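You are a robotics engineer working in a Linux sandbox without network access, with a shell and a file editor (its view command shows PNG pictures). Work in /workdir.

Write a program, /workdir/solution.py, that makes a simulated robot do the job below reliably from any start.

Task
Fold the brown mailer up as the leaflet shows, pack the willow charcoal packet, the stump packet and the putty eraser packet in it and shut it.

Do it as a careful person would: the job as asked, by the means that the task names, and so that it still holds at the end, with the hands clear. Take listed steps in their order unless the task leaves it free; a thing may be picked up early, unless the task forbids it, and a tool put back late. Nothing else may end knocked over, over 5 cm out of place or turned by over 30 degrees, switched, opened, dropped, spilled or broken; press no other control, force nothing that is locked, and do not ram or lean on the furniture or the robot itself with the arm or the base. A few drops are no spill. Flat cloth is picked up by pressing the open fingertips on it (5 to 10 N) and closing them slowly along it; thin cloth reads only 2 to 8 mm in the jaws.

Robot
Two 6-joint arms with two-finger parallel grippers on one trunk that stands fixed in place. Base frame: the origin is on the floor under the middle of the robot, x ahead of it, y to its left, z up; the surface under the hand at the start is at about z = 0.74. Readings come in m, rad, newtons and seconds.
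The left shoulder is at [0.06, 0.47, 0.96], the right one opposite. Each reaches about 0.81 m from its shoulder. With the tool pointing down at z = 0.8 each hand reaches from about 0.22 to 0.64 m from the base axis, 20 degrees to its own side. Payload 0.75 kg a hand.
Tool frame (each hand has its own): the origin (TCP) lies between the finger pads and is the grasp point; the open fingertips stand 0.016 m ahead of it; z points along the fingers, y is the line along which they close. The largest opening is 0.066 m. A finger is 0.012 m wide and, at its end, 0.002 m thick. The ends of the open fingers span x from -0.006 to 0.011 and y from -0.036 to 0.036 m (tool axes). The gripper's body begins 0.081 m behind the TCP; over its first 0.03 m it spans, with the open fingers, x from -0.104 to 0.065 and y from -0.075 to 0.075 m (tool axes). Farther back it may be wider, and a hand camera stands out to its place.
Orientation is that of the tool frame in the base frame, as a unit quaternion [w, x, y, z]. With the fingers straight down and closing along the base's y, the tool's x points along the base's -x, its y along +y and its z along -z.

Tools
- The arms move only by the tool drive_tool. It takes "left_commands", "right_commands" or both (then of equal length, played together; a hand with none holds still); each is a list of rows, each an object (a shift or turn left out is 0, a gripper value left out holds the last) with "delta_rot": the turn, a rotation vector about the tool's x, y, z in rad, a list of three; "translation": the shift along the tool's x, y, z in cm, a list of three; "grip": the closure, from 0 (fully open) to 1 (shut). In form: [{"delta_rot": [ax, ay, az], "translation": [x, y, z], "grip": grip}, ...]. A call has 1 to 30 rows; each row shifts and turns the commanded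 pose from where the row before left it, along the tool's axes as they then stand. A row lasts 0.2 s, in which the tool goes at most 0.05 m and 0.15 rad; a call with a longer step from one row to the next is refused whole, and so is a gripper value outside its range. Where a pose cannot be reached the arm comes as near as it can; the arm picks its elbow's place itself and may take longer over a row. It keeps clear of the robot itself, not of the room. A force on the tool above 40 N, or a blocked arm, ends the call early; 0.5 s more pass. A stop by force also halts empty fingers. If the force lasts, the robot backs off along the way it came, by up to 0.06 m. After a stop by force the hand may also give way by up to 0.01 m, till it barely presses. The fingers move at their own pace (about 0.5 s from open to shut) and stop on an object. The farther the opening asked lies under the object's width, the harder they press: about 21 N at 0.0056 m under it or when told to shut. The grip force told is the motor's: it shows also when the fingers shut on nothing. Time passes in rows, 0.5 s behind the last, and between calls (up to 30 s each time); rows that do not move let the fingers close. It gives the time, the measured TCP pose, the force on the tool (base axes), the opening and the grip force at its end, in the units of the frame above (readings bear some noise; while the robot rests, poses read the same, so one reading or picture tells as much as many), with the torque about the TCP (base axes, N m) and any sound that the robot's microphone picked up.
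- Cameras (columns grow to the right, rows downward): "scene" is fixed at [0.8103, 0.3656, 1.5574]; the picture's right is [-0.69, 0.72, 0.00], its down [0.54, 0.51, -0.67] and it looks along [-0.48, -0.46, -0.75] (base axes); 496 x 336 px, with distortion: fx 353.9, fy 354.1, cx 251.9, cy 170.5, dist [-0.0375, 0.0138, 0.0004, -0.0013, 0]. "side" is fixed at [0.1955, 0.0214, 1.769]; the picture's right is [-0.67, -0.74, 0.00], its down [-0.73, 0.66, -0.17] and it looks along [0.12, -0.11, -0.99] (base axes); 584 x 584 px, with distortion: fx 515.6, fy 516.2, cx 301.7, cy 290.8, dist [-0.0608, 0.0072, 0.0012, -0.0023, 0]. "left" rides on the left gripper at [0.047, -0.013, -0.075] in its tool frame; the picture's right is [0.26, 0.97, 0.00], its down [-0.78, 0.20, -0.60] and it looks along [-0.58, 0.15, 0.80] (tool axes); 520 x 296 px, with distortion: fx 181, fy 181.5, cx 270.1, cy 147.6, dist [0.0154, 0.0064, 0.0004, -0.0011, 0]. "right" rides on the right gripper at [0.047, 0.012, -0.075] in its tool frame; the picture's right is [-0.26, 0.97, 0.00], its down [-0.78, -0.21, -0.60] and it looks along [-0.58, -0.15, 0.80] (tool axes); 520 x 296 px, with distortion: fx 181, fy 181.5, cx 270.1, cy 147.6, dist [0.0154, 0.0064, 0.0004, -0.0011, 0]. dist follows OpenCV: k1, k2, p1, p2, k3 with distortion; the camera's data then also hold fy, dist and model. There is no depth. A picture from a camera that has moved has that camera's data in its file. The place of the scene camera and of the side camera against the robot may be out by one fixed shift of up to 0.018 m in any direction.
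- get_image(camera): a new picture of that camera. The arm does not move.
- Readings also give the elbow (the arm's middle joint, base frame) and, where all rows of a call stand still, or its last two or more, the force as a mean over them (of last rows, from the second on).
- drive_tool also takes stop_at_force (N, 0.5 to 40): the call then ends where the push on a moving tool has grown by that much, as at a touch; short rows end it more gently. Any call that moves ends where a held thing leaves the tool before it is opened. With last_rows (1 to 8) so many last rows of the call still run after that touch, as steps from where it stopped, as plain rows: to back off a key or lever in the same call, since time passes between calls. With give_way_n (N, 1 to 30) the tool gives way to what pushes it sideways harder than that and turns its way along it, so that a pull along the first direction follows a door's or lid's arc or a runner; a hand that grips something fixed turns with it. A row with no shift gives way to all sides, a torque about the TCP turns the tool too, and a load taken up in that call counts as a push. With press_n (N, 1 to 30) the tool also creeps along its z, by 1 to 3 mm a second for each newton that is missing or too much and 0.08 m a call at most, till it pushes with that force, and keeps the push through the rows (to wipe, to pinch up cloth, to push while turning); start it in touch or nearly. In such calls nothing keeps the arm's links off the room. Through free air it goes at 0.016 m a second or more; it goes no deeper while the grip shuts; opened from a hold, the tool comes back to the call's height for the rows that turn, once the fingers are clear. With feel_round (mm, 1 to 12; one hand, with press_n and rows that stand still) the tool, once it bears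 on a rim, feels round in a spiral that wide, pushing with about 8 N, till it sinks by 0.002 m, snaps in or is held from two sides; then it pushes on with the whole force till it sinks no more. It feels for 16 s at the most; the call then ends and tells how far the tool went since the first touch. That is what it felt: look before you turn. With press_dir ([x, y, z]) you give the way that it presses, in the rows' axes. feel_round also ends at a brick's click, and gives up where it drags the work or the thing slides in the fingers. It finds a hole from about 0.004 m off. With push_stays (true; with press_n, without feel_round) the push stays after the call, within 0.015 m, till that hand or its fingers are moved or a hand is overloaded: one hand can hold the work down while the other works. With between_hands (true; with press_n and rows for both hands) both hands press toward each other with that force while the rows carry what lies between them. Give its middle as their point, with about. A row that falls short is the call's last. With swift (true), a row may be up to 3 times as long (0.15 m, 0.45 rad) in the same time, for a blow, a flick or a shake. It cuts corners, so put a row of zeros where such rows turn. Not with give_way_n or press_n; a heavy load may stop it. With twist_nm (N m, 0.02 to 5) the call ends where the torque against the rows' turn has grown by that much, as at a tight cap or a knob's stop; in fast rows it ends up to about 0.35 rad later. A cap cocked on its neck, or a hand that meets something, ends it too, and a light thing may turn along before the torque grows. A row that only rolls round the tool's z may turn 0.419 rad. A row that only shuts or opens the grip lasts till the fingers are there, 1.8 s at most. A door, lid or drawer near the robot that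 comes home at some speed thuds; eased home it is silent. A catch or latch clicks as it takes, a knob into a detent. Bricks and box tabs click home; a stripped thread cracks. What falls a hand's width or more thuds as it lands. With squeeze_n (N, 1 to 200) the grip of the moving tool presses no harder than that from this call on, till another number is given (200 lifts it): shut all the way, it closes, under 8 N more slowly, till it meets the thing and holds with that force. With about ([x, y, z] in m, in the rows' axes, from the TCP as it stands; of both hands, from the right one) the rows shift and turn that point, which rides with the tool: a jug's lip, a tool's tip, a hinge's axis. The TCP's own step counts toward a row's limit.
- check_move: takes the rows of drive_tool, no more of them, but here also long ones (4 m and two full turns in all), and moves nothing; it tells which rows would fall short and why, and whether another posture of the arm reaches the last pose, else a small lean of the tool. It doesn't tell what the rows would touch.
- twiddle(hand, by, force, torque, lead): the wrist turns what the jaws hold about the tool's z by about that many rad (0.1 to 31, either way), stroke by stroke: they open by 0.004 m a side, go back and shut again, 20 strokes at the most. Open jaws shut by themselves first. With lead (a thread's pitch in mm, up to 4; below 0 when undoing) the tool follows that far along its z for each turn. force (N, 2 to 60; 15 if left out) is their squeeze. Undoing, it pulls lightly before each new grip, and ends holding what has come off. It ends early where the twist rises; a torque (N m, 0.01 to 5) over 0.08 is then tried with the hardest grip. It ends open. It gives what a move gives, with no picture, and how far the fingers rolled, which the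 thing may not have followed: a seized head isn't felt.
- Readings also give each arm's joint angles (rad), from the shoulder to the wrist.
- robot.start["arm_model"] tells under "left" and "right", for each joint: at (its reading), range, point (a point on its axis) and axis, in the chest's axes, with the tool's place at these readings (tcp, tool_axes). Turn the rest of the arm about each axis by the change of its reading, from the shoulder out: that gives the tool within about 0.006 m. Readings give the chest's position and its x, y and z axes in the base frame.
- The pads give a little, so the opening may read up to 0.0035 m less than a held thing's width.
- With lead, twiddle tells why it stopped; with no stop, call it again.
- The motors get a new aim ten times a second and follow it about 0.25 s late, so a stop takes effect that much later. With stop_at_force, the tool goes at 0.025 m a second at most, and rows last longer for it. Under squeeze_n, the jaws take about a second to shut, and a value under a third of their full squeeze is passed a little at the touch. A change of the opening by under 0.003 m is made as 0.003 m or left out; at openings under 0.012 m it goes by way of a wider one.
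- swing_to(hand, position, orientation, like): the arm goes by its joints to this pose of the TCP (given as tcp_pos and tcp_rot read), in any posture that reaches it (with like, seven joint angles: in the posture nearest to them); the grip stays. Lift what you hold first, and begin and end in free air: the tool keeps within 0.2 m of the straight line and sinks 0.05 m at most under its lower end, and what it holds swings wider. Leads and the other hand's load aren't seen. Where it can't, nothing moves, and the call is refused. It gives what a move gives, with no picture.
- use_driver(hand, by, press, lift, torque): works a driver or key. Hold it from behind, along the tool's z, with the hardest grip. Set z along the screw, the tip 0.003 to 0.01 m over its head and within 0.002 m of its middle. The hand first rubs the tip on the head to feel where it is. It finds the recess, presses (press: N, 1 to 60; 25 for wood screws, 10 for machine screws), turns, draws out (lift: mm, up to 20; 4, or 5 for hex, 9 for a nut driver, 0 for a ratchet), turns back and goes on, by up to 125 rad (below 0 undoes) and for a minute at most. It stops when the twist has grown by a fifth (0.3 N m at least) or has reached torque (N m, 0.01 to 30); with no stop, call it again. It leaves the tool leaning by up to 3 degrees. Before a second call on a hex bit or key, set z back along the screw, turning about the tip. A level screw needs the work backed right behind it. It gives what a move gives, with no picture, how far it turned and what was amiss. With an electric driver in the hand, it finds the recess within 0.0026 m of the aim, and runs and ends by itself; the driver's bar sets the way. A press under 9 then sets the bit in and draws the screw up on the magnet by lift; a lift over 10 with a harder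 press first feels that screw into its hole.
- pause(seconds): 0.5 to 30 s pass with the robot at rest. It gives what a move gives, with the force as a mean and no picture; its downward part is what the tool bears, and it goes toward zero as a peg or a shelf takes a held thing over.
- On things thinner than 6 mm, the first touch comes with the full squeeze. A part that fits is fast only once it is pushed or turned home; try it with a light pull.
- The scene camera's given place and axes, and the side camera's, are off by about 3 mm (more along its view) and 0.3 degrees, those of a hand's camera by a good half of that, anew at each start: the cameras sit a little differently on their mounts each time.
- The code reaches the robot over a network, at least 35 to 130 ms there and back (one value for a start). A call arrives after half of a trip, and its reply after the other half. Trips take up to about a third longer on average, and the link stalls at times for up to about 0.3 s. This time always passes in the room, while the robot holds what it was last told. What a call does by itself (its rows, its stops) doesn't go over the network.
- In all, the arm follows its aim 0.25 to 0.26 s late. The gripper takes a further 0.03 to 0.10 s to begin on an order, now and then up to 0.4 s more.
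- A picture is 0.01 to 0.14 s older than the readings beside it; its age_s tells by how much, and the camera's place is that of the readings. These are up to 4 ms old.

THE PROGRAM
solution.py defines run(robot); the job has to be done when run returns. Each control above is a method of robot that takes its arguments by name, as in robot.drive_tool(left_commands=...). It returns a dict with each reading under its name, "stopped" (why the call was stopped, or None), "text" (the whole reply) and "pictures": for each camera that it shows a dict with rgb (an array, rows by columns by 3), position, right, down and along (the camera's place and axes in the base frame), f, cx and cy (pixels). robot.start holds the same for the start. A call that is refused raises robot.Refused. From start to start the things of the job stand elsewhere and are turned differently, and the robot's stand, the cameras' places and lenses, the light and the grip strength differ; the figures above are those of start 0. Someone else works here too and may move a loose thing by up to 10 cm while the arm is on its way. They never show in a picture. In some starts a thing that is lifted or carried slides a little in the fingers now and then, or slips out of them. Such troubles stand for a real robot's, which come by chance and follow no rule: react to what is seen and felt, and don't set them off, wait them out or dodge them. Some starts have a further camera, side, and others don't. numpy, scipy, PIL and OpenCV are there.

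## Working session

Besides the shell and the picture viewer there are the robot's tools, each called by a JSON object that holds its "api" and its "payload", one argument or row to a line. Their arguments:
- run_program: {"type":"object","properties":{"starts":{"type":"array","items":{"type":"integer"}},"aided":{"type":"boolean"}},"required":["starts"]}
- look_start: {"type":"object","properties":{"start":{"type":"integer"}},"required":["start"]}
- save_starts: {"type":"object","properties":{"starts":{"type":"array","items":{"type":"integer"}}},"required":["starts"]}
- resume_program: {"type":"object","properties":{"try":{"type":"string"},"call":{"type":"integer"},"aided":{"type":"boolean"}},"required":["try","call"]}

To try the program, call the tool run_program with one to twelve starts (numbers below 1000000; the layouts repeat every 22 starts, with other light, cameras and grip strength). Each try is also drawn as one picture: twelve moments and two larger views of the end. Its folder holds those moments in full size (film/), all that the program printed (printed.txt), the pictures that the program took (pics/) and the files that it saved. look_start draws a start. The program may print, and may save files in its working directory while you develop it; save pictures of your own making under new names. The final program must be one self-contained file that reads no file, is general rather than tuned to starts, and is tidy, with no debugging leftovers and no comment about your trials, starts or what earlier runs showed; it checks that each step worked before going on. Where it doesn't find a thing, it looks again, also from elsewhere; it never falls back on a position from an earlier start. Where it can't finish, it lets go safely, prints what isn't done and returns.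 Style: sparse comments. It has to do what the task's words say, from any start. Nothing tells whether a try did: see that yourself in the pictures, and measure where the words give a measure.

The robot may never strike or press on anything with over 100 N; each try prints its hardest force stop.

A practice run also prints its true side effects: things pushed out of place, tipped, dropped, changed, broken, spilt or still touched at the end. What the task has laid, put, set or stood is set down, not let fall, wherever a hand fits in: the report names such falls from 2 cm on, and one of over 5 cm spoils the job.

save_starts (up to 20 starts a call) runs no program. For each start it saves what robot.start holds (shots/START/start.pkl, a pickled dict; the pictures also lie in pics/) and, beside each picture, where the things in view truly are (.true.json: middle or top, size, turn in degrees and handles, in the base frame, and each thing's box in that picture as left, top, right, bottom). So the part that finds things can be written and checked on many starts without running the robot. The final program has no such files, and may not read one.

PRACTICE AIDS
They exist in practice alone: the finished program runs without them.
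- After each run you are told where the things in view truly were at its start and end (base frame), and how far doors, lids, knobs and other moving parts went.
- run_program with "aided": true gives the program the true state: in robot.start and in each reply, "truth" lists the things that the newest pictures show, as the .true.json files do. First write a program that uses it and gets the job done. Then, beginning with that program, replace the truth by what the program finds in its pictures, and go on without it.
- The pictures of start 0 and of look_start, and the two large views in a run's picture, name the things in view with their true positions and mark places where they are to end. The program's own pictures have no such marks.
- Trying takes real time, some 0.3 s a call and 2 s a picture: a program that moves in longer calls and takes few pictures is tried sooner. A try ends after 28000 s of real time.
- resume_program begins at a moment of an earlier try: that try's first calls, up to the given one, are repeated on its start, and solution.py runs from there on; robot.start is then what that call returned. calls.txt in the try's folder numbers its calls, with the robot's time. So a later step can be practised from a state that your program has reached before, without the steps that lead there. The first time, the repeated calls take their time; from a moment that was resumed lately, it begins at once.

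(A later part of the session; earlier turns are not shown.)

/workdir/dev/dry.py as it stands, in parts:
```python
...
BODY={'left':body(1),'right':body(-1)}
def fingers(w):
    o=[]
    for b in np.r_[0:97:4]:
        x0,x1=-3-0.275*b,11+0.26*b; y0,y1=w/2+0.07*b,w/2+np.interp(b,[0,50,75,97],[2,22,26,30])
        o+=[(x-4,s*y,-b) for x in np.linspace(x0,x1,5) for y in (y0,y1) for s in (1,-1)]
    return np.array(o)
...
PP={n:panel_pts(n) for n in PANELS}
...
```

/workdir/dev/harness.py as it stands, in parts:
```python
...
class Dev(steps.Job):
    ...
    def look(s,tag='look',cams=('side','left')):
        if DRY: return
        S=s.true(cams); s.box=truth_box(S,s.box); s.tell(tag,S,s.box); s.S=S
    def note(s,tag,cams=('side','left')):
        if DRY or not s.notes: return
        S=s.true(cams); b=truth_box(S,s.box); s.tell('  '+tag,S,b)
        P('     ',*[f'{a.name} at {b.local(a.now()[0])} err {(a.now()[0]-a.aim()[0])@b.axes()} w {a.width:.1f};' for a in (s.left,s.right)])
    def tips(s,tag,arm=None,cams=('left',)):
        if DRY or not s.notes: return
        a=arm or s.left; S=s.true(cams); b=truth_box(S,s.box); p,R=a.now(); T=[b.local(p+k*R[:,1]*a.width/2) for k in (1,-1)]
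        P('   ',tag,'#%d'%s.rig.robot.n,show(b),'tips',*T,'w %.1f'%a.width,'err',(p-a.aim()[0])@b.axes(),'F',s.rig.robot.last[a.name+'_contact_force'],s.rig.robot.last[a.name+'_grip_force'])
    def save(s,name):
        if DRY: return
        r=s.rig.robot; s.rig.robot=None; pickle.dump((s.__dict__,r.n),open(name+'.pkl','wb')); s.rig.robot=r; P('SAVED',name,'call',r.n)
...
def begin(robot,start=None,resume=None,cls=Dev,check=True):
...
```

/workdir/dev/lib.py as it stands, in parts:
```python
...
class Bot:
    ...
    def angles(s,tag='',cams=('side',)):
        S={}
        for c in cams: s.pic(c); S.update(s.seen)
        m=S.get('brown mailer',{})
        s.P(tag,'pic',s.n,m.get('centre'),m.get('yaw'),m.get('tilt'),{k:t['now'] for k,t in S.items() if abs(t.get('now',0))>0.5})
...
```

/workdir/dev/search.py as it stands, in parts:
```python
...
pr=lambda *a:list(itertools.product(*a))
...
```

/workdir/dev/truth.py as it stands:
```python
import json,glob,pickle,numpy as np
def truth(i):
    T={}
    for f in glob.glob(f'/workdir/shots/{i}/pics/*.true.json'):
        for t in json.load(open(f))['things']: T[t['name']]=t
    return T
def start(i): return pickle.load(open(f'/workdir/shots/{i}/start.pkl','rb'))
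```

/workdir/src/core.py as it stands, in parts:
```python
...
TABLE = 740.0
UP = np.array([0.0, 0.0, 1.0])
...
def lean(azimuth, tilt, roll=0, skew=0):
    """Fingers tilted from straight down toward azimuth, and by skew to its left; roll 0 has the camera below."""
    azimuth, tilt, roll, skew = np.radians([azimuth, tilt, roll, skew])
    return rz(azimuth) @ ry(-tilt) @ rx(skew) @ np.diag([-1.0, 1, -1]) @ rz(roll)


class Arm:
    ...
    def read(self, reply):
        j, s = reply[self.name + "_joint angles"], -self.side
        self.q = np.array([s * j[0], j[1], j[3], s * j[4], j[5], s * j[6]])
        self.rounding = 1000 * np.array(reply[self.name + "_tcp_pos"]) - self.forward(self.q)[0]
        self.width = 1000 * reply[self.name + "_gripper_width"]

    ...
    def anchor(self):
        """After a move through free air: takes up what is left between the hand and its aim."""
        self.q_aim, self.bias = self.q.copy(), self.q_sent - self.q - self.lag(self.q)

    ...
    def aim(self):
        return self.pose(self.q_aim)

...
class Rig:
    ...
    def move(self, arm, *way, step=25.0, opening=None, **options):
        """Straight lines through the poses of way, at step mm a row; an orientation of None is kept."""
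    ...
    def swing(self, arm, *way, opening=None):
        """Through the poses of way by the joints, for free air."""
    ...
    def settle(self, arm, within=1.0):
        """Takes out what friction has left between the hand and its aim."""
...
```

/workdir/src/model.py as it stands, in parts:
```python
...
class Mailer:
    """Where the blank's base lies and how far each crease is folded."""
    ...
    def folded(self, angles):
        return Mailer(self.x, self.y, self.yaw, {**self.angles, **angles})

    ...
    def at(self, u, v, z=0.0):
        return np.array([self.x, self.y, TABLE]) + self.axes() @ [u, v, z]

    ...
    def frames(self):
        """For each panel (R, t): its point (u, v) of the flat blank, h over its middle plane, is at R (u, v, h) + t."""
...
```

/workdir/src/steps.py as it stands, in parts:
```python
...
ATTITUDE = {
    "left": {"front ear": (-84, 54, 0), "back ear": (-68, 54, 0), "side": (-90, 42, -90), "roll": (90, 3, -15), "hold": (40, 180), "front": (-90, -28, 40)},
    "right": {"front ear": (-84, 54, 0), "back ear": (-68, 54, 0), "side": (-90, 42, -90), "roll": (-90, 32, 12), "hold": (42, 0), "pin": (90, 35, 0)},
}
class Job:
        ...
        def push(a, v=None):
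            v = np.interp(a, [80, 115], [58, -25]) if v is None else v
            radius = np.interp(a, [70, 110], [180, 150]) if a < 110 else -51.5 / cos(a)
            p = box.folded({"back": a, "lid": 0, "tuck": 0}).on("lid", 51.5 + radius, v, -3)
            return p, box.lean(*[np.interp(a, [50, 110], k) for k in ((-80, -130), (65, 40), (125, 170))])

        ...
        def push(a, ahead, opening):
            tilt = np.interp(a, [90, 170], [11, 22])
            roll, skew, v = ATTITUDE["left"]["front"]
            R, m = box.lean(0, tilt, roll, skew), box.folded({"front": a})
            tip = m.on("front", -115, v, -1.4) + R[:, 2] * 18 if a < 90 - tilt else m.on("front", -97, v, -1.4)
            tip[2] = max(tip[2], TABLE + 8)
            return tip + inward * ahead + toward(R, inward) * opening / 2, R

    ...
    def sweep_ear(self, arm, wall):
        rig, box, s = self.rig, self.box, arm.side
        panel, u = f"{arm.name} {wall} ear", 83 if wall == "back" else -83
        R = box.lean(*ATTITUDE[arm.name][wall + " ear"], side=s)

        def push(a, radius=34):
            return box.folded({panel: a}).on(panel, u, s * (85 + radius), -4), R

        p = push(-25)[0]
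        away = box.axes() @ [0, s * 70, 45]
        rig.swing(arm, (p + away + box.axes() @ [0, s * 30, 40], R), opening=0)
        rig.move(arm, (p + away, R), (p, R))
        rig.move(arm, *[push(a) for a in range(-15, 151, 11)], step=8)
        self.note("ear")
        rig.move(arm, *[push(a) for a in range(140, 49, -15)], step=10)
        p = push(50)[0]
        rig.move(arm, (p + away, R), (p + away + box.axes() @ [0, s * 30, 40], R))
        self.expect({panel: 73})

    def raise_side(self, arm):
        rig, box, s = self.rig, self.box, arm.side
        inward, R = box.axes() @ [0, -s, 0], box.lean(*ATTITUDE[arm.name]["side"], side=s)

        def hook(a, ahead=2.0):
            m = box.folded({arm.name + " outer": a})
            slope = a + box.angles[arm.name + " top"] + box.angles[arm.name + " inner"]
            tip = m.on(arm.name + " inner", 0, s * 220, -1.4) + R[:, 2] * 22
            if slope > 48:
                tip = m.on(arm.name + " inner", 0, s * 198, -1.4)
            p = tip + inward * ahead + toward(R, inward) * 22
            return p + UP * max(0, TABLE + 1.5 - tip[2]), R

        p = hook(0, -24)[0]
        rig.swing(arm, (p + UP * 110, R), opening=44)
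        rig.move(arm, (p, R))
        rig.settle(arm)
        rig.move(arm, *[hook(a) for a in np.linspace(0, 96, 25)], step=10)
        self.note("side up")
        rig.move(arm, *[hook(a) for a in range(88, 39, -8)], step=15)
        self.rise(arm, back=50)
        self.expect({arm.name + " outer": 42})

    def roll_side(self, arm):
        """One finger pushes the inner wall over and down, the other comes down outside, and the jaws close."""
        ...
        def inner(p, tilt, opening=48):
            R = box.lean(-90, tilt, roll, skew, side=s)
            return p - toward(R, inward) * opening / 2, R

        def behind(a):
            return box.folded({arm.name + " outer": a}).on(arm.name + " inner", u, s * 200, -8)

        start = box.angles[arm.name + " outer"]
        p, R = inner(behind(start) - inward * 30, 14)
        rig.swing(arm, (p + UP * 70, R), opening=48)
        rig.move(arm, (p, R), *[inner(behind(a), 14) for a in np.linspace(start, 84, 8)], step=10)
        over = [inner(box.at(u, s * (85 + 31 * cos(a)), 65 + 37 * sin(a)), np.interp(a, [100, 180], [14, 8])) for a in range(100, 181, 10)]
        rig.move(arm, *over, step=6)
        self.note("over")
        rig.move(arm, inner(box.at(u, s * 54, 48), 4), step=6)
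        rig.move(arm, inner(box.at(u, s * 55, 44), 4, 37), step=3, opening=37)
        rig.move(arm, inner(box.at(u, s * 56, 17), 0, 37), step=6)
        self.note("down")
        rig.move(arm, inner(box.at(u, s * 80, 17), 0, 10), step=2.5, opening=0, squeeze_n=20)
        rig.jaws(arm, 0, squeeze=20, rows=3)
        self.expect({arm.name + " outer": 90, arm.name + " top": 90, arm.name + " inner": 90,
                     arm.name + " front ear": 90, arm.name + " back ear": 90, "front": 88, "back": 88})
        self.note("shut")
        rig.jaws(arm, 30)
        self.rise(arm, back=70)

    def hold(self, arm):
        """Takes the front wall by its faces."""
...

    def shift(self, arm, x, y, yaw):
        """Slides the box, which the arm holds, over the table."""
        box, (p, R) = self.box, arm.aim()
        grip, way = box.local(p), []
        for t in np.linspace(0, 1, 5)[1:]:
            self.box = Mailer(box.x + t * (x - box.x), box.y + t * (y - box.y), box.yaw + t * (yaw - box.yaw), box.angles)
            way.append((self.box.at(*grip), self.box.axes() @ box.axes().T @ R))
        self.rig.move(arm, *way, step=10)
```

View /workdir/v/a.png

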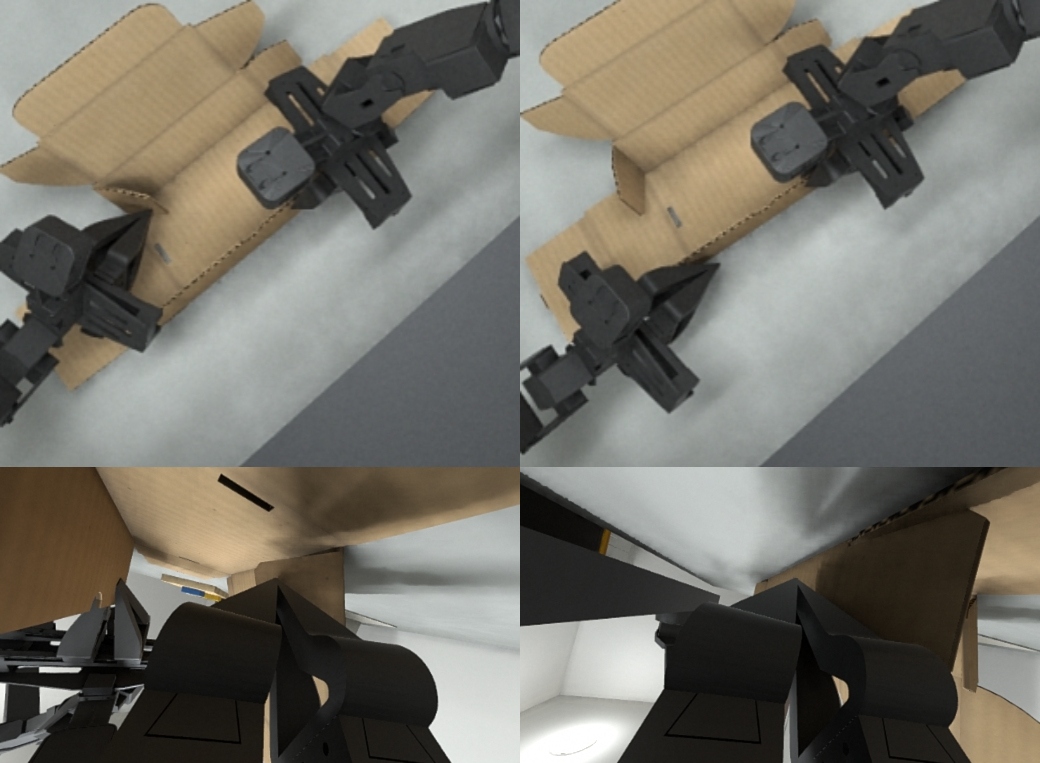

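```bash
cd /workdir
python3 - <<'E'
s=open('src/steps.py').read()
a=s.index('    def shift(self, arm')
s=s[:a]+'''    def carry(self, arm, x=None, y=None, yaw=None, front=None):
        """Slides the box over the table, or turns its front wall, with the arm that holds that wall."""
        box, (p, R) = self.box, arm.aim()
        R0, t0 = box.frames()["front"]
        old = np.array([box.x, box.y, box.yaw, box.angles["front"]])
        new, way = np.array([a if b is None else b for a, b in zip(old, (x, y, yaw, front))]), []
        for *place, angle in np.linspace(old, new, 5)[1:]:
            self.box = Mailer(*place, {**box.angles, "front": angle})
            R1, t1 = self.box.frames()["front"]
            way.append((R1 @ R0.T @ (p - t0) + t1, R1 @ R0.T @ R))
        self.rig.move(arm, *way, step=10)
'''
s=s.replace('''        rig.move(arm, (p + away, R), (p, R))
        rig.move(arm, *[push(a) for a in range(-15, 151, 11)], step=8)
''','''        rig.move(arm, (p + away, R), (p + away / 4, R))
        arm.anchor()
        rig.move(arm, (p, R), *[push(a) for a in range(-15, 41, 11)], step=8)
        self.note("ear 40")
        rig.move(arm, *[push(a) for a in range(51, 151, 11)], step=8)
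''')
open('src/steps.py','w').write(s)
E
cat > solution.py <<'E'
import sys; sys.path.insert(0,'/workdir/dev')
from harness import *
def run(robot):
    J=begin(robot,resume='040_start6/f'); L,R=J.left,J.right
    J.carry(R,front=74); J.look()
    J.sweep_ear(L,'front'); J.look()
    J.sweep_ear(L,'back'); J.look(); J.save('g')
E
python3 dev/dry.py 6
```

```text
5 carry  | q4 8  | touches front
6 sweep_ear  | roll 3  | touches 
time 8Traceback (most recent call last):
  File "/workdir/dev/dry.py", line 89, in <module>
    try: runpy.run_path(a[0] if a else '/workdir/solution.py')['run'](F)
         ~~~~~~~~~~~~~~~~~~~~~~~~~~~~~~~~~~~~~~~~~~~~~~~~~~~~~~~~~~~~^^^
  File "/workdir/solution.py", line 6, in run
    J.sweep_ear(L,'front'); J.look()
    ~~~~~~~~~~~^^^^^^^^^^^
  File "/workdir/src/steps.py", line 213, in sweep_ear
    rig.move(arm, (p, R), *[push(a) for a in range(-15, 41, 11)], step=8)
    ~~~~~~~~^^^^^^^^^^^^^^^^^^^^^^^^^^^^^^^^^^^^^^^^^^^^^^^^^^^^^^^^^^^^^
  File "/workdir/src/core.py", line 177, in move
    joints += [arm.joints(p0 + (p - p0) * k / n, R0 @ turn(spin * k / n)) for k in range(1, n + 1)]
               ~~~~~~~~~~^^^^^^^^^^^^^^^^^^^^^^^^^^^^^^^^^^^^^^^^^^^^^^^^
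  File "/workdir/src/core.py", line 123, in joints
    raise Trouble(f"the {self.name} arm cannot reach {np.round(p)} with its joints at {np.round(q, 2)}")
core.Trouble: the left arm cannot reach [292. 278. 767.] with its joints at [-0.1  0.5  2.5 -1.7  1.   3. ]
```

{"api": "resume_program", "payload": {
  "try": "040_start6",
  "call": 196,
  "aided": true
}}

```text
start 6: the program crashed; ended at 197 s after 8 calls; force stops 0; side effects: mailer front is still touched; picture: runs/041_start6/film.png
truly, at the start (base frame, m): brown mailer middle [0.311, 0.045, 0.741], turned -90.0 degrees; willow charcoal packet middle [0.506, -0.397, 0.766], turned -151.0 degrees; brown mailer inside top [0.315, 0.045, 0.743], turned -90.0 degrees; stump packet middle [0.464, -0.323, 0.766], turned -151.0 degrees; putty eraser packet middle [0.422, -0.249, 0.766], turned -151.0 degrees; brown mailer front wall middle [0.229, 0.045, 0.741], turned to 0.0 degrees (shut 90.0, open 0.0); brown mailer right front ear middle [0.23, -0.063, 0.741], turned to -0.0 degrees (shut 90.0, open 0.0); brown mailer right outer wall middle [0.311, -0.075, 0.741], turned to -0.0 degrees (shut 90.0, open 0.0); brown mailer right wall top middle [0.311, -0.11, 0.741], turned to -0.0 degrees (shut 90.0, open 0.0); brown mailer back wall middle [0.395, 0.044, 0.741], turned to -0.0 degrees (shut 90.0, open 0.0); brown mailer right back ear middle [0.393, -0.063, 0.741], turned to 0.0 degrees (shut 90.0, open 0.0); brown mailer right inner wall middle [0.311, -0.144, 0.741], turned to -0.0 degrees (shut 90.0, open 0.0); brown mailer left front ear middle [0.23, 0.152, 0.741], turned to -0.0 degrees (shut 90.0, open 0.0); brown mailer left outer wall middle [0.311, 0.165, 0.741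], turned to -0.0 degrees (shut 90.0, open 0.0); brown mailer left back ear middle [0.393, 0.152, 0.741], turned to 0.0 degrees (shut 90.0, open 0.0); brown mailer lid middle [0.476, 0.044, 0.741], turned to -0.0 degrees (shut 90.0, open 0.0)
truly, at the end (base frame, m): brown mailer middle [0.371, 0.164, 0.742], turned -89.0 degrees; willow charcoal packet middle [0.506, -0.397, 0.766], turned -151.0 degrees; brown mailer inside top [0.375, 0.164, 0.743], turned -89.0 degrees; stump packet middle [0.464, -0.323, 0.766], turned -151.0 degrees; putty eraser packet middle [0.422, -0.249, 0.766], turned -151.0 degrees; brown mailer left front ear middle [0.311, 0.271, 0.771], turned to 1.4 degrees (shut 90.0, open 0.0); brown mailer front wall middle [0.311, 0.163, 0.772], turned to 74.4 degrees (shut 90.0, open 0.0); brown mailer right front ear middle [0.309, 0.056, 0.77], turned to -9.4 degrees (shut 90.0, open 0.0); brown mailer left wall top middle [0.369, 0.319, 0.742], turned to 1.0 degrees (shut 90.0, open 0.0); brown mailer left outer wall middle [0.369, 0.284, 0.742], turned to 0.4 degrees (shut 90.0, open 0.0); brown mailer left inner wall middle [0.369, 0.352, 0.743], turned to 0.4 degrees (shut 90.0, open 0.0); brown mailer right outer wall middle [0.372, 0.044, 0.742], turned to 0.2 degrees (shut 90.0, open 0.0); brown mailer right wall top middle [0.372, 0.009, 0.742], turned to 0.1 degrees (shut 90.0, open 0.0); brown mailer back wall middle [0.431, 0.164, 0.772], turned to 74.0 degrees (shut 90.0, open 0.0); brown mailer right back ear middle [0.436, 0.057, 0.769], turned to -10.6 degrees (shut 90.0, open 0.0); brown mailer left back ear middle [0.43, 0.272, 0.77], turned to -1.1 degrees (shut 90.0, open 0.0)
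truly, parts that move: brown mailer front wall turns from 90 (shut) to 0 (open) degrees: 0 at the start, 0 to 89.6 on the way, 74.4 at the end; brown mailer right front ear turns from 90 (shut) to 0 (open) degrees: -0 at the start, -9.5 to -0 on the way, -9.4 at the end; brown mailer right outer wall turns from 90 (shut) to 0 (open) degrees: -0 at the start, -0 to 0.2 on the way, 0.2 at the end; brown mailer right wall top turns from 90 (shut) to 0 (open) degrees: -0 at the start, -0 to 0.1 on the way, 0.1 at the end; brown mailer back wall turns from 90 (shut) to 0 (open) degrees: -0 at the start, -0 to 75.5 on the way, 74 at the end; brown mailer right back ear turns from 90 (shut) to 0 (open) degrees: 0 at the start, -10.6 to 0 on the way, -10.6 at the end; brown mailer right inner wall turns from 90 (shut) to 0 (open) degrees: -0 at the start, -0 to -0 on the way, 0 at the end; brown mailer left front ear turns from 90 (shut) to 0 (open) degrees: -0 at the start, -0 to 1.4 on the way, 1.4 at the end
Traceback (most recent call last):
  File "solution.py", line 6, in run
    J.sweep_ear(L,'front'); J.look()
    ~~~~~~~~~~~^^^^^^^^^^^
  File "/workdir/src/steps.py", line 213, in sweep_ear
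    rig.move(arm, (p, R), *[push(a) for a in range(-15, 41, 11)], step=8)
    ~~~~~~~~^^^^^^^^^^^^^^^^^^^^^^^^^^^^^^^^^^^^^^^^^^^^^^^^^^^^^^^^^^^^^
  File "/workdir/src/core.py", line 177, in move
    joints += [arm.joints(p0 + (p - p0) * k / n, R0 @ turn(spin * k / n)) for k in range(1, n + 1)]
               ~~~~~~~~~~^^^^^^^^^^^^^^^^^^^^^^^^^^^^^^^^^^^^^^^^^^^^^^^^
  File "/workdir/src/core.py", line 123, in joints
    raise Trouble(f"the {self.name} arm cannot reach {np.round(p)} with its joints at {np.round(q, 2)}")
core.Trouble: the left arm cannot reach [293. 278. 767.] with its joints at [-0.1  0.5  2.5 -1.7  1.   3. ]
```

```bash
cd /workdir; d=$(ls -d runs/* | tail -1); echo $d; cat $d/log.txt | cut -c1-190; ls $d/pics/*.png | xargs -n1 basename | tr '\n' ' '
```

```text
runs/041_start6
look #200 t190 (370.8 164.2 0.5) front=75 back=74 lid=5 Lfrontear=1 Lbackear=-1 Lwing=-28 Ltop=1 Rfrontear=-9 Rbackear=-11 z 0.742 tilt 0
227_right.png 230_side.png 231_left.png 
```

```bash
cd /workdir; python3 - <<'E'
s=open('src/steps.py').read()
s=s.replace('"left": {"front ear": (-84, 54, 0)','"left": {"front ear": (-80, 52, -20)').replace('"right": {"front ear": (-84, 54, 0)','"right": {"front ear": (-88, 55, -20)')
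open('src/steps.py','w').write(s)
E
cat > solution.py <<'E'
import sys; sys.path.insert(0,'/workdir/dev')
from harness import *
def run(robot):
    J=begin(robot,resume='040_start6/f'); L,R=J.left,J.right
    J.carry(R,375,150,10); J.carry(R,front=74); J.look()
    J.sweep_ear(L,'front'); J.look()
    J.sweep_ear(L,'back'); J.look(); J.save('g')
E
python3 dev/dry.py 6
```

```text
5 carry  | q4 16  | touches front
6 sweep_ear  | platform 4 [-77. 120.  30.]; roll 13 ; near -19  | touches left front ear,front
7 sweep_ear  | roll 6  | touches left back ear
time 31
```

```bash
cd /workdir; cat > dev/opt.py <<'E'
"margins of pose lists"
import sys; sys.path[:0]=['/workdir/src','/workdir/dev']
from search import *
from functools import lru_cache
J0=Dev(R0()); ARM={'left':J0.left,'right':J0.right}; BB={h:BODY[h][0][::3] for h in ARM}; FF={w:fingers(w) for w in range(0,67)}
def raw(a,p,R):
    w=p-R@FINGERTIP-R[:,2]*HAND-a.shoulder; d=np.linalg.norm(w)
    if not 100<d<605: return None,d
    q0=np.arctan2(w[1],w[0]); q1=np.arctan2(np.hypot(w[0],w[1]),w[2])-ELBOW_SKEW-np.arccos((UPPER_ARM**2+d*d-FOREARM**2)/(2*UPPER_ARM*d))
    q2=np.pi+ELBOW_SKEW-np.arccos((UPPER_ARM**2+FOREARM**2-d*d)/(2*UPPER_ARM*FOREARM)); M=(rz(q0)@ry(q1+q2-np.pi/2)).T@R@FLANGE.T
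    return np.array([q0,q1,q2,np.arctan2(M[1,0],-M[2,0]),np.arccos(M[0,0]),np.arctan2(M[0,1],M[0,2])]),d
NAMES='q4 -q4 roll q1 far near table plat box fing'.split()
def tree(b,skip=()):
    F=b.frames(); return KD(np.vstack([PP[n]@F[n][0].T+F[n][1] for n in F if n not in skip]))
def marg(h,poses,T=None,TF=None,w=0):
    a=ARM[h]; o=[]; Q=[]
    for p,R in poses:
        q,d=raw(a,p,R)
        if q is None: return np.full(10,-99.)
        Q.append(q); q=np.degrees(q); X=BB[h]@R.T+p; W=p-R[:,2]*216
        o.append((q[4]-8,124-q[4],174-abs(q[[3,5]]).max(),3*(69.3-q[1]),599-d,(d-170)/2,X[:,2].min()-TABLE,min(np.hypot(np.maximum(X[:,0]-177,0),np.maximum(X[:,2]-833,0)).min()-10,np.hypot(max(W[0]-177,0),max(W[2]-833,0))-55),
            min(40,T.query(X,distance_upper_bound=40)[0].min()) if T else 40,min(40,3*TF.query(FF[w]@R.T+p,distance_upper_bound=14)[0].min()) if TF else 40))
    o=np.min(o,0)
    if len(Q)>1 and abs(np.diff(Q,axis=0)).max()>2.6: o[2]=-50
    return o
def best(h,plan,cands,T=None,TF=None,w=0,top=1):
    out=[(marg(h,plan(c)).min(),c) for c in cands]; out.sort(key=lambda t:-t[0]); res=[]
    for m,c in out:
        if len(res)>=top and m<=res[top-1][0]: break
        k=marg(h,plan(c),T,TF,w); res.append((k.min(),c,NAMES[k.argmin()])); res.sort(key=lambda t:-t[0])
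    return '; '.join('%.0f %s %s'%(m,n,c) for m,c,n in res[:top]).replace(', ',',')
E
cat > /tmp/t.py <<'E'
import sys; sys.path[:0]=['/workdir/dev']
from opt import *
for x,y,yaw in pr((375,405),(130,170),(-10,0,10)):
    b=Mailer(x,y,yaw).folded({'front':76,'back':70}); o=[]
    def hold(c):
        P=[]
        for a in (74,92):
            Rr,t=b.folded({'front':a}).frames()['front']; P.append((Rr@[-97,-42,0]+t,Rr@lean(0,90,90+c[1],c[0])))
        return P
    o.append(best('right',hold,pr((30,35,40,45,50,55),(0,180)),tree(b)))
    for wall in ('front','back'):
        n=f'left {wall} ear'; u=83 if wall=='back' else -83
        o.append(best('left',lambda c:[(b.folded({n:a}).on(n,u,119,-4),b.lean(*c)) for a in (-25,30,90,150)],pr((-60,-70,-80,-90,-100),(45,55),(-90,-60,-40,-20,0,20,40,90,180)),tree(b,[n]),tree(b,[n])))
    print(x,y,yaw,'|',' | '.join(o))
E
python3 /tmp/t.py
```

```text
375 130 -10 | 15 plat (30,180) | 40 box (-100,45,90) | 22 box (-60,45,-20)
375 130 0 | 14 q4 (30,180) | 28 fing (-100,55,-40) | 19 box (-60,55,-60)
375 130 10 | 16 q4 (50,0) | 28 fing (-100,55,-40) | 19 roll (-60,55,-60)
375 170 -10 | 15 plat (30,180) | 40 box (-100,45,90) | 22 box (-60,45,-20)
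375 170 0 | 20 q4 (30,180) | 28 fing (-100,55,-40) | 21 q4 (-60,45,-20)
375 170 10 | 20 q4 (30,180) | 28 fing (-100,55,-40) | 19 q4 (-60,45,-20)
405 130 -10 | 19 q4 (30,180) | 40 roll (-100,45,90) | 22 box (-60,45,-20)
405 130 0 | 16 q4 (30,180) | 39 q4 (-100,45,90) | 19 box (-60,55,-60)
405 130 10 | 18 q4 (50,0) | 28 fing (-100,55,-40) | 19 box (-60,55,-60)
405 170 -10 | 24 far (30,180) | 40 box (-100,45,90) | 22 box (-60,45,-20)
405 170 0 | 21 q4 (30,0) | 40 box (-100,45,90) | 21 q4 (-60,45,-20)
405 170 10 | 18 q4 (35,180) | 28 fing (-100,55,-40) | 19 box (-60,55,-60)
```

```bash
cd /workdir; python3 - <<'E'
s=open('src/steps.py').read()
s=s.replace('"left": {"front ear": (-80, 52, -20), "back ear": (-68, 54, 0)','"left": {"front ear": (-100, 45, 90), "back ear": (-60, 45, -20)')
s=s.replace('''    def raise_side(self, arm):
''','''    def lift(self, holder, height):
        p, R = holder.aim()
        self.rig.move(holder, (p + UP * height, R), step=6)

    def raise_side(self, arm):
''')
s=s.replace('''        p = hook(0, -24)[0]
        rig.swing(arm, (p + UP * 110, R), opening=44)
        rig.move(arm, (p, R))
        rig.settle(arm)
        rig.move(arm, *[hook(a) for a in np.linspace(0, 96, 25)], step=10)
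''','''        holder = self.right if s > 0 else self.left
        self.lift(holder, 28)
        p = hook(0, -34)[0]
        rig.swing(arm, (p + UP * 110, R), opening=44)
        rig.move(arm, (p + UP * 14, R))
        arm.anchor()
        rig.move(arm, (p, R), step=5)
        self.tips("before", cams=("side", arm.name))
        rig.move(arm, hook(0), hook(10), step=6)
        self.lift(holder, -28)
        self.tips("hooked", cams=("side", arm.name))
        rig.move(arm, *[hook(a) for a in np.linspace(12, 96, 22)], step=10)
''').replace('max(0, TABLE + 1.5 - tip[2])','max(0, TABLE + 7 - tip[2])').replace('" inner", 0, s * 220','" inner", -25, s * 220').replace('" inner", 0, s * 198','" inner", -25, s * 198')
open('src/steps.py','w').write(s)
E
cat > solution.py <<'E'
import sys; sys.path.insert(0,'/workdir/dev')
from harness import *
def run(robot):
    J=begin(robot,resume='040_start6/f'); L,R=J.left,J.right
    J.carry(R,395,160,-2); J.carry(R,front=78); J.look()
    J.sweep_ear(L,'front'); J.look()
    J.sweep_ear(L,'back'); J.look(); J.save('g')
    J.carry(R,380,160,8); J.look()
    J.raise_side(L); J.look(); J.save('h')
E
python3 dev/dry.py 6
```

```text
5 carry  | q4 13  | touches front
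6 sweep_ear  |  | touches left front ear
7 sweep_ear  | lump>tuck 17 [40. 58. 37.] | touches left back ear
8 carry  | q4 15  | touches front
9 raise_side/lift  |  | touches front
9 raise_side  |  | touches left inner
time 60
```

{"api": "resume_program", "payload": {
  "try": "040_start6",
  "call": 196,
  "aided": true
}}

```text
start 6: the program ran to its end; ended at 251 s after 74 calls; force stops 0; side effects: mailer front is still touched; picture: runs/042_start6/film.png
truly, at the start (base frame, m): brown mailer middle [0.311, 0.045, 0.741], turned -90.0 degrees; willow charcoal packet middle [0.506, -0.397, 0.766], turned -151.0 degrees; brown mailer inside top [0.315, 0.045, 0.743], turned -90.0 degrees; stump packet middle [0.464, -0.323, 0.766], turned -151.0 degrees; putty eraser packet middle [0.422, -0.249, 0.766], turned -151.0 degrees; brown mailer front wall middle [0.229, 0.045, 0.741], turned to 0.0 degrees (shut 90.0, open 0.0); brown mailer right front ear middle [0.23, -0.063, 0.741], turned to -0.0 degrees (shut 90.0, open 0.0); brown mailer right outer wall middle [0.311, -0.075, 0.741], turned to -0.0 degrees (shut 90.0, open 0.0); brown mailer right wall top middle [0.311, -0.11, 0.741], turned to -0.0 degrees (shut 90.0, open 0.0); brown mailer back wall middle [0.395, 0.044, 0.741], turned to -0.0 degrees (shut 90.0, open 0.0); brown mailer right back ear middle [0.393, -0.063, 0.741], turned to 0.0 degrees (shut 90.0, open 0.0); brown mailer right inner wall middle [0.311, -0.144, 0.741], turned to -0.0 degrees (shut 90.0, open 0.0); brown mailer left front ear middle [0.23, 0.152, 0.741], turned to -0.0 degrees (shut 90.0, open 0.0); brown mailer left outer wall middle [0.311, 0.165, 0.741], turned to -0.0 degrees (shut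 90.0, open 0.0); brown mailer left back ear middle [0.393, 0.152, 0.741], turned to 0.0 degrees (shut 90.0, open 0.0); brown mailer lid middle [0.476, 0.044, 0.741], turned to -0.0 degrees (shut 90.0, open 0.0)
truly, at the end (base frame, m): brown mailer middle [0.38, 0.161, 0.741], turned -81.0 degrees; willow charcoal packet middle [0.506, -0.397, 0.766], turned -151.0 degrees; brown mailer inside top [0.384, 0.162, 0.743], turned -81.0 degrees; stump packet middle [0.464, -0.323, 0.766], turned -151.0 degrees; putty eraser packet middle [0.422, -0.249, 0.766], turned -151.0 degrees; brown mailer front wall middle [0.323, 0.152, 0.772], turned to 78.5 degrees (shut 90.0, open 0.0); brown mailer right front ear middle [0.336, 0.046, 0.77], turned to -9.4 degrees (shut 90.0, open 0.0); brown mailer left inner wall middle [0.356, 0.319, 0.812], turned to 1.4 degrees (shut 90.0, open 0.0); brown mailer left wall top middle [0.359, 0.296, 0.787], turned to 1.4 degrees (shut 90.0, open 0.0); brown mailer right outer wall middle [0.398, 0.042, 0.742], turned to 0.2 degrees (shut 90.0, open 0.0); brown mailer right wall top middle [0.404, 0.008, 0.742], turned to 0.1 degrees (shut 90.0, open 0.0); brown mailer back wall middle [0.444, 0.171, 0.77], turned to 66.0 degrees (shut 90.0, open 0.0); brown mailer left outer wall middle [0.363, 0.271, 0.763], turned to 43.6 degrees (shut 90.0, open 0.0); brown mailer right back ear middle [0.463, 0.065, 0.767], turned to -10.6 degrees (shut 90.0, open 0.0); brown mailer left front ear middle [0.331, 0.245, 0.775], turned to 75.6 degrees (shut 90.0, open 0.0); brown mailer left back ear middle [0.41, 0.26, 0.777], turned to 67.1 degrees (shut 90.0, open 0.0)
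truly, parts that move: brown mailer front wall turns from 90 (shut) to 0 (open) degrees: 0 at the start, 0 to 90.5 on the way, 78.5 at the end; brown mailer right front ear turns from 90 (shut) to 0 (open) degrees: -0 at the start, -9.4 to -0 on the way, -9.4 at the end; brown mailer right outer wall turns from 90 (shut) to 0 (open) degrees: -0 at the start, -0 to 0.2 on the way, 0.2 at the end; brown mailer right wall top turns from 90 (shut) to 0 (open) degrees: -0 at the start, -0 to 0.1 on the way, 0.1 at the end; brown mailer back wall turns from 90 (shut) to 0 (open) degrees: -0 at the start, -0 to 81.9 on the way, 66 at the end; brown mailer right back ear turns from 90 (shut) to 0 (open) degrees: 0 at the start, -10.6 to 0 on the way, -10.6 at the end; brown mailer right inner wall turns from 90 (shut) to 0 (open) degrees: -0 at the start, -0 to -0 on the way, 0 at the end; brown mailer left front ear turns from 90 (shut) to 0 (open) degrees: -0 at the start, -0 to 146.9 on the way, 75.6 at the end
```

```bash
cd /workdir; d=$(ls -d runs/* | tail -1); echo $d; cat $d/log.txt | cut -c1-250; ls $d/pics/*.png | xargs -n1 basename | tr '\n' ' '
```

```text
runs/042_start6
look #202 t191 (394.4 159.5 -1.5) front=79 back=74 lid=5 Lfrontear=1 Lbackear=-1 Lwing=-28 Ltop=1 Rfrontear=-9 Rbackear=-11 z 0.742 tilt 0
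  ear 40 #210 t201 (402.3 152.8 -4.9) front=78 back=74 lid=5 Lfrontear=26 Lbackear=-1 Lwing=-28 Ltop=1 Rfrontear=-9 Rbackear=-11 z 0.742 tilt 1
      left at [-55.3 117.3  34.2] err [-1.1  0.2 -1.7] w 0.0; right at [-61.4 -41.3  47.2] err [ 2.9 -3.1  1.7] w 2.3;
  ear #214 t204 (393.6 158.9 -1.7) front=78 back=74 lid=5 Lfrontear=147 Lbackear=-1 Lwing=-27 Ltop=1 Rfrontear=-9 Rbackear=-11 z 0.743 tilt 1
      left at [-32.9  58.8  36.6] err [3.9 0.8 0.4] w 0.0; right at [-61.1 -41.1  47.1] err [-3.6 -0.7  1.7] w 2.3;
look #220 t208 (394.1 159.0 -1.6) front=78 back=74 lid=5 Lfrontear=76 Lbackear=-1 Lwing=-28 Ltop=1 Rfrontear=-9 Rbackear=-11 z 0.743 tilt 1
  ear 40 #230 t220 (395.1 157.8 -2.7) front=77 back=82 lid=5 Lfrontear=76 Lbackear=34 Lwing=-27 Ltop=1 Rfrontear=-9 Rbackear=-11 z 0.743 tilt 2
      left at [ 44.6 122.5  38.6] err [5.4 7.  1.7] w 0.0; right at [-61.2 -41.2  49.3] err [-2.9 -0.9  3.8] w 2.3;
  ear #234 t223 (399.4 155.4 -3.8) front=76 back=66 lid=5 Lfrontear=76 Lbackear=131 Lwing=-27 Ltop=1 Rfrontear=-9 Rbackear=-11 z 0.744 tilt 2
      left at [31.5 65.3 34.4] err [-1.4  2.9 -3. ] w 0.0; right at [-62.1 -41.2  49.8] err [-0.2 -1.9  4.3] w 2.3;
look #240 t228 (398.8 156.1 -3.3) front=76 back=66 lid=5 Lfrontear=76 Lbackear=73 Lwing=-27 Ltop=1 Rfrontear=-9 Rbackear=-11 z 0.744 tilt 3
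SAVED g call 240
look #244 t229 (377.5 163.0 8.6) front=76 back=66 lid=5 Lfrontear=76 Lbackear=67 Lwing=-27 Ltop=1 Rfrontear=-9 Rbackear=-11 z 0.744 tilt 2
    before #254 (377.7 159.2 9.0) front=66 back=66 lid=5 Lfrontear=76 Lbackear=67 Lwing=-27 Louter=1 Ltop=1 Rfrontear=-9 Rbackear=-11 tips [-22.9 242.7   6.8] [-23.  210.2  36. ] w 43.7 err [ 0.3 -0.5 -0.3] F [-5.7, 0.4, 5.8] 0.0
    hooked #260 (379.9 160.0 8.8) front=79 back=66 lid=5 Lfrontear=76 Lbackear=67 Lwing=-27 Louter=7 Ltop=4 Linner=3 Rfrontear=-9 Rbackear=-11 tips [-24.3 204.7   9.2] [-24.8 171.9  38.7] w 44.1 err [ 1.9 -0.   1.2] F [2.7, 1.7, -8.1] 0.6
  side up #264 t246 (380.0 160.6 8.7) front=79 back=66 lid=5 Lfrontear=90 Lbackear=90 Lwing=-27 Louter=90 Ltop=11 Linner=9 Rfrontear=-9 Rbackear=-11 z 0.741 tilt 0
      left at [-28.8  60.5 120.8] err [-1.9 -1.2 -4.4] w 44.1; right at [-60.6 -41.2  45.5] err [ 1.6 -1.9  0.1] w 2.3;
look #270 t251 (380.2 160.9 8.8) front=78 back=66 lid=5 Lfrontear=76 Lbackear=67 Lwing=-27 Louter=44 Ltop=1 Linner=1 Rfrontear=-9 Rbackear=-11 z 0.741 tilt 0
SAVED h call 270
228_right.png 233_side.png 234_left.png 242_side.png 243_left.png 246_side.png 247_left.png 252_side.png 253_left.png 263_side.png 264_left.png 267_side.png 268_left.png 274_side.png 275_left.png 278_side.png 279_left.png 288_side.png 289_left.png 295_side.png 296_left.png 299_side.png 300_left.png 305_side.png 306_left.png 
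```

```bash
cd /workdir
cat > solution.py <<'E'
import sys; sys.path.insert(0,'/workdir/dev')
from harness import *
def run(robot):
    J=begin(robot,resume='042_start6/h'); L,R=J.left,J.right
    J.carry(R,front=90); J.look()
    J.roll_side(L); J.look(); J.save('i')
E
python3 dev/dry.py 6
```

```text
5 carry  |  | touches front
time 2Traceback (most recent call last):
  File "/workdir/dev/dry.py", line 89, in <module>
    try: runpy.run_path(a[0] if a else '/workdir/solution.py')['run'](F)
         ~~~~~~~~~~~~~~~~~~~~~~~~~~~~~~~~~~~~~~~~~~~~~~~~~~~~~~~~~~~~^^^
  File "/workdir/solution.py", line 6, in run
    J.roll_side(L); J.look(); J.save('i')
    ~~~~~~~~~~~^^^
  File "/workdir/src/steps.py", line 271, in roll_side
    rig.swing(arm, (p + UP * 70, R), opening=48)
    ~~~~~~~~~^^^^^^^^^^^^^^^^^^^^^^^^^^^^^^^^^^^
  File "/workdir/src/core.py", line 187, in swing
    q = arm.joints(p, R)
  File "/workdir/src/core.py", line 123, in joints
    raise Trouble(f"the {self.name} arm cannot reach {np.round(p)} with its joints at {np.round(q, 2)}")
core.Trouble: the left arm cannot reach [331. 383. 879.] with its joints at [-0.1 -0.1  2.3 -0.3  0.9  3.1]
```

```bash
cd /workdir; sed -i 's/"roll": (90, 3, -15)/"roll": (-90, 15, -5)/' src/steps.py; python3 dev/dry.py 6
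```

```text
5 carry  |  | touches front
6 roll_side  | lump>tuck 1 [-5. 85. 17.]; lump>lid 2 [-5. 85. 17.]; lump>left wing 3 [-5. 85. 17.] | touches left inner,left front ear
6 roll_side/rise  | lump>tuck 2 [-17.  85.  62.]; lump>lid 4 [-11.  85.  40.]; lump>left wing 6 [-11.  85.  40.] | touches 
time 23
```

{"api": "resume_program", "payload": {
  "try": "042_start6",
  "call": 270,
  "aided": true
}}

```text
start 6: the program ran to its end; ended at 276 s after 32 calls; force stops 0; side effects: mailer front is still touched; picture: runs/043_start6/film.png
truly, at the start (base frame, m): brown mailer middle [0.311, 0.045, 0.741], turned -90.0 degrees; willow charcoal packet middle [0.506, -0.397, 0.766], turned -151.0 degrees; brown mailer inside top [0.315, 0.045, 0.743], turned -90.0 degrees; stump packet middle [0.464, -0.323, 0.766], turned -151.0 degrees; putty eraser packet middle [0.422, -0.249, 0.766], turned -151.0 degrees; brown mailer front wall middle [0.229, 0.045, 0.741], turned to 0.0 degrees (shut 90.0, open 0.0); brown mailer right front ear middle [0.23, -0.063, 0.741], turned to -0.0 degrees (shut 90.0, open 0.0); brown mailer right outer wall middle [0.311, -0.075, 0.741], turned to -0.0 degrees (shut 90.0, open 0.0); brown mailer right wall top middle [0.311, -0.11, 0.741], turned to -0.0 degrees (shut 90.0, open 0.0); brown mailer back wall middle [0.395, 0.044, 0.741], turned to -0.0 degrees (shut 90.0, open 0.0); brown mailer right back ear middle [0.393, -0.063, 0.741], turned to 0.0 degrees (shut 90.0, open 0.0); brown mailer right inner wall middle [0.311, -0.144, 0.741], turned to -0.0 degrees (shut 90.0, open 0.0); brown mailer left front ear middle [0.23, 0.152, 0.741], turned to -0.0 degrees (shut 90.0, open 0.0); brown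 mailer left outer wall middle [0.311, 0.165, 0.741], turned to -0.0 degrees (shut 90.0, open 0.0); brown mailer left back ear middle [0.393, 0.152, 0.741], turned to 0.0 degrees (shut 90.0, open 0.0); brown mailer lid middle [0.476, 0.044, 0.741], turned to -0.0 degrees (shut 90.0, open 0.0)
truly, at the end (base frame, m): brown mailer middle [0.377, 0.165, 0.742], turned -80.0 degrees; willow charcoal packet middle [0.506, -0.397, 0.766], turned -151.0 degrees; brown mailer inside top [0.381, 0.165, 0.744], turned -80.0 degrees; stump packet middle [0.464, -0.323, 0.766], turned -151.0 degrees; putty eraser packet middle [0.422, -0.249, 0.766], turned -151.0 degrees; brown mailer front wall middle [0.326, 0.155, 0.773], turned to 89.6 degrees (shut 90.0, open 0.0); brown mailer right front ear middle [0.341, 0.049, 0.771], turned to -9.4 degrees (shut 90.0, open 0.0); brown mailer left inner wall middle [0.358, 0.265, 0.814], turned to 61.4 degrees (shut 90.0, open 0.0); brown mailer left wall top middle [0.354, 0.291, 0.795], turned to 37.5 degrees (shut 90.0, open 0.0); brown mailer left front ear middle [0.333, 0.244, 0.773], turned to 85.8 degrees (shut 90.0, open 0.0); brown mailer right outer wall middle [0.398, 0.047, 0.742], turned to 0.4 degrees (shut 90.0, open 0.0); brown mailer left outer wall middle [0.357, 0.271, 0.767], turned to 50.2 degrees (shut 90.0, open 0.0); brown mailer left back ear middle [0.404, 0.264, 0.779], turned to 67.8 degrees (shut 90.0, open 0.0); brown mailer right wall top middle [0.404, 0.012, 0.742], turned to 0.1 degrees (shut 90.0, open 0.0); brown mailer back wall middle [0.44, 0.176, 0.771], turned to 65.7 degrees (shut 90.0, open 0.0); brown mailer left lid wing middle [0.462, 0.278, 0.844], turned to -27.4 degrees (shut 90.0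, open 0.0)
truly, parts that move: brown mailer front wall turns from 90 (shut) to 0 (open) degrees: 0 at the start, 0 to 90.5 on the way, 89.6 at the end; brown mailer right front ear turns from 90 (shut) to 0 (open) degrees: -0 at the start, -9.4 to -0 on the way, -9.4 at the end; brown mailer right outer wall turns from 90 (shut) to 0 (open) degrees: -0 at the start, -0 to 0.4 on the way, 0.4 at the end; brown mailer right wall top turns from 90 (shut) to 0 (open) degrees: -0 at the start, -0 to 0.1 on the way, 0.1 at the end; brown mailer back wall turns from 90 (shut) to 0 (open) degrees: -0 at the start, -0 to 81.9 on the way, 65.7 at the end; brown mailer right back ear turns from 90 (shut) to 0 (open) degrees: 0 at the start, -10.6 to 0 on the way, -10.6 at the end; brown mailer right inner wall turns from 90 (shut) to 0 (open) degrees: -0 at the start, -0 to -0 on the way, 0 at the end; brown mailer left front ear turns from 90 (shut) to 0 (open) degrees: -0 at the start, -0 to 146.9 on the way, 85.8 at the end
```

```bash
cd /workdir; d=$(ls -d runs/* | tail -1); echo $d; cat $d/log.txt | cut -c1-250; ls $d/pics/*.png | xargs -n1 basename | tr '\n' ' '
```

```text
runs/043_start6
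look #274 t253 (379.0 162.1 9.0) front=89 back=66 lid=5 Lfrontear=83 Lbackear=67 Lwing=-27 Louter=37 Ltop=1 Linner=1 Rfrontear=-9 Rbackear=-11 z 0.742 tilt 0
  over #282 t264 (385.0 158.6 8.4) front=90 back=66 lid=5 Lfrontear=90 Lbackear=90 Lwing=-27 Louter=90 Ltop=57 Linner=53 Rfrontear=-9 Rbackear=-11 z 0.741 tilt 0
      left at [-15.5  81.8  57.6] err [-4.3 -0.2 -4.1] w 48.0; right at [-52.1 -41.4  46. ] err [ 5.4 -4.5 -0.7] w 2.3;
  down #290 t268 (382.7 160.4 8.5) front=89 back=66 lid=5 Lfrontear=89 Lbackear=89 Lwing=-27 Louter=88 Ltop=69 Linner=89 Rfrontear=-9 Rbackear=-11 z 0.741 tilt 0
      left at [-15.6  78.5  12.2] err [-6.5  1.8 -4.8] w 37.1; right at [-52.7 -41.6  45.8] err [ 3.  -2.7 -0.9] w 2.3;
  shut #296 t272 (380.9 161.9 8.8) front=90 back=66 lid=5 Lfrontear=90 Lbackear=90 Lwing=-27 Louter=90 Ltop=66 Linner=114 Rfrontear=-9 Rbackear=-11 z 0.742 tilt 0
      left at [-14.4  86.8  12.1] err [-7.3  1.3 -4.9] w 8.6; right at [-52.4 -41.7  46.2] err [ 1.9 -1.4 -0.5] w 2.3;
look #302 t275 (376.6 164.8 10.2) front=90 back=66 lid=5 Lfrontear=86 Lbackear=68 Lwing=-27 Louter=50 Ltop=38 Linner=61 Rfrontear=-9 Rbackear=-11 z 0.742 tilt 0
SAVED i call 302
307_left.png 310_side.png 311_left.png 319_side.png 320_left.png 328_side.png 329_left.png 334_side.png 335_left.png 340_side.png 341_left.png 
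```

```bash
cd /workdir; python3 - <<'E'
s=open('src/steps.py').read()
s=s.replace('''        rig.move(arm, (p, R), *[inner(behind(a), 14) for a in np.linspace(start, 84, 8)], step=10)
''','''        rig.move(arm, (p, R))
        arm.anchor()
        rig.move(arm, *[inner(behind(a), 14) for a in np.linspace(start, 84, 8)], step=10)
''').replace('s * 56, 17), 0, 37)','s * 56, 24), 0, 37)').replace('s * 80, 17), 0, 10)','s * 80, 24), 0, 10)')
s=s.replace('''        self.note("shut")
''','''        self.note("shut")
        for z in (21, 18, 15):
            rig.move(arm, inner(box.at(u, s * 80, z), 0, 10), step=2)
            self.note(str(z), cams=(arm.name,))
''')
open('src/steps.py','w').write(s)
E
python3 dev/dry.py 6 >/dev/null
```

```text
(no output)
```

{"api": "resume_program", "payload": {
  "try": "042_start6",
  "call": 270,
  "aided": true
}}

```text
start 6: the program ran to its end; ended at 279 s after 43 calls; force stops 0; side effects: mailer front is still touched; picture: runs/044_start6/film.png
truly, at the start (base frame, m): brown mailer middle [0.311, 0.045, 0.741], turned -90.0 degrees; willow charcoal packet middle [0.506, -0.397, 0.766], turned -151.0 degrees; brown mailer inside top [0.315, 0.045, 0.743], turned -90.0 degrees; stump packet middle [0.464, -0.323, 0.766], turned -151.0 degrees; putty eraser packet middle [0.422, -0.249, 0.766], turned -151.0 degrees; brown mailer front wall middle [0.229, 0.045, 0.741], turned to 0.0 degrees (shut 90.0, open 0.0); brown mailer right front ear middle [0.23, -0.063, 0.741], turned to -0.0 degrees (shut 90.0, open 0.0); brown mailer right outer wall middle [0.311, -0.075, 0.741], turned to -0.0 degrees (shut 90.0, open 0.0); brown mailer right wall top middle [0.311, -0.11, 0.741], turned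 to -0.0 degrees (shut 90.0, open 0.0); brown mailer back wall middle [0.395, 0.044, 0.741], turned to -0.0 degrees (shut 90.0, open 0.0); brown mailer right back ear middle [0.393, -0.063, 0.741], turned to 0.0 degrees (shut 90.0, open 0.0); brown mailer right inner wall middle [0.311, -0.144, 0.741], turned to -0.0 degrees (shut 90.0, open 0.0); brown mailer left front ear middle [0.23, 0.152, 0.741], turned to -0.0 degrees (shut 90.0, open 0.0); brown mailer left outer wall middle [0.311, 0.165, 0.741], turned to -0.0 degrees (shut 90.0, open 0.0); brown mailer left back ear middle [0.393, 0.152, 0.741], turned to 0.0 degrees (shut 90.0, open 0.0); brown mailer lid middle [0.476, 0.044, 0.741], turned to -0.0 degrees (shut 90.0, open 0.0)
truly, at the end (base frame, m): brown mailer middle [0.379, 0.164, 0.742], turned -80.0 degrees; willow charcoal packet middle [0.506, -0.397, 0.766], turned -151.0 degrees; brown mailer inside top [0.383, 0.164, 0.743], turned -80.0 degrees; stump packet middle [0.464, -0.323, 0.766], turned -151.0 degrees; putty eraser packet middle [0.422, -0.249, 0.766], turned -151.0 degrees; brown mailer front wall middle [0.328, 0.155, 0.773], turned to 89.8 degrees (shut 90.0, open 0.0); brown mailer right front ear middle [0.343, 0.048, 0.771], turned to -9.4 degrees (shut 90.0, open 0.0); brown mailer left inner wall middle [0.362, 0.262, 0.809], turned to 69.0 degrees (shut 90.0, open 0.0); brown mailer left wall top middle [0.357, 0.29, 0.794], turned to 37.5 degrees (shut 90.0, open 0.0); brown mailer left front ear middle [0.336, 0.244, 0.772], turned to 86.1 degrees (shut 90.0, open 0.0); brown mailer right outer wall middle [0.399, 0.045, 0.742], turned to 0.2 degrees (shut 90.0, open 0.0); brown mailer left outer wall middle [0.361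, 0.27, 0.767], turned to 51.0 degrees (shut 90.0, open 0.0); brown mailer left back ear middle [0.408, 0.263, 0.778], turned to 68.2 degrees (shut 90.0, open 0.0); brown mailer right wall top middle [0.405, 0.011, 0.742], turned to 0.1 degrees (shut 90.0, open 0.0); brown mailer back wall middle [0.443, 0.174, 0.77], turned to 65.3 degrees (shut 90.0, open 0.0); brown mailer right back ear middle [0.464, 0.069, 0.767], turned to -10.6 degrees (shut 90.0, open 0.0)
truly, parts that move: brown mailer front wall turns from 90 (shut) to 0 (open) degrees: 0 at the start, 0 to 89.8 on the way, 89.8 at the end; brown mailer right front ear turns from 90 (shut) to 0 (open) degrees: -0 at the start, -9.4 to -0 on the way, -9.4 at the end; brown mailer right outer wall turns from 90 (shut) to 0 (open) degrees: -0 at the start, -0 to 0.2 on the way, 0.2 at the end; brown mailer right wall top turns from 90 (shut) to 0 (open) degrees: -0 at the start, -0 to 0.1 on the way, 0.1 at the end; brown mailer back wall turns from 90 (shut) to 0 (open) degrees: -0 at the start, -0 to 66.1 on the way, 65.3 at the end; brown mailer right back ear turns from 90 (shut) to 0 (open) degrees: 0 at the start, -10.6 to 0 on the way, -10.6 at the end; brown mailer right inner wall turns from 90 (shut) to 0 (open) degrees: -0 at the start, -0 to -0 on the way, 0 at the end; brown mailer left front ear turns from 90 (shut) to 0 (open) degrees: -0 at the start, -0 to 89.9 on the way, 86.1 at the end
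```

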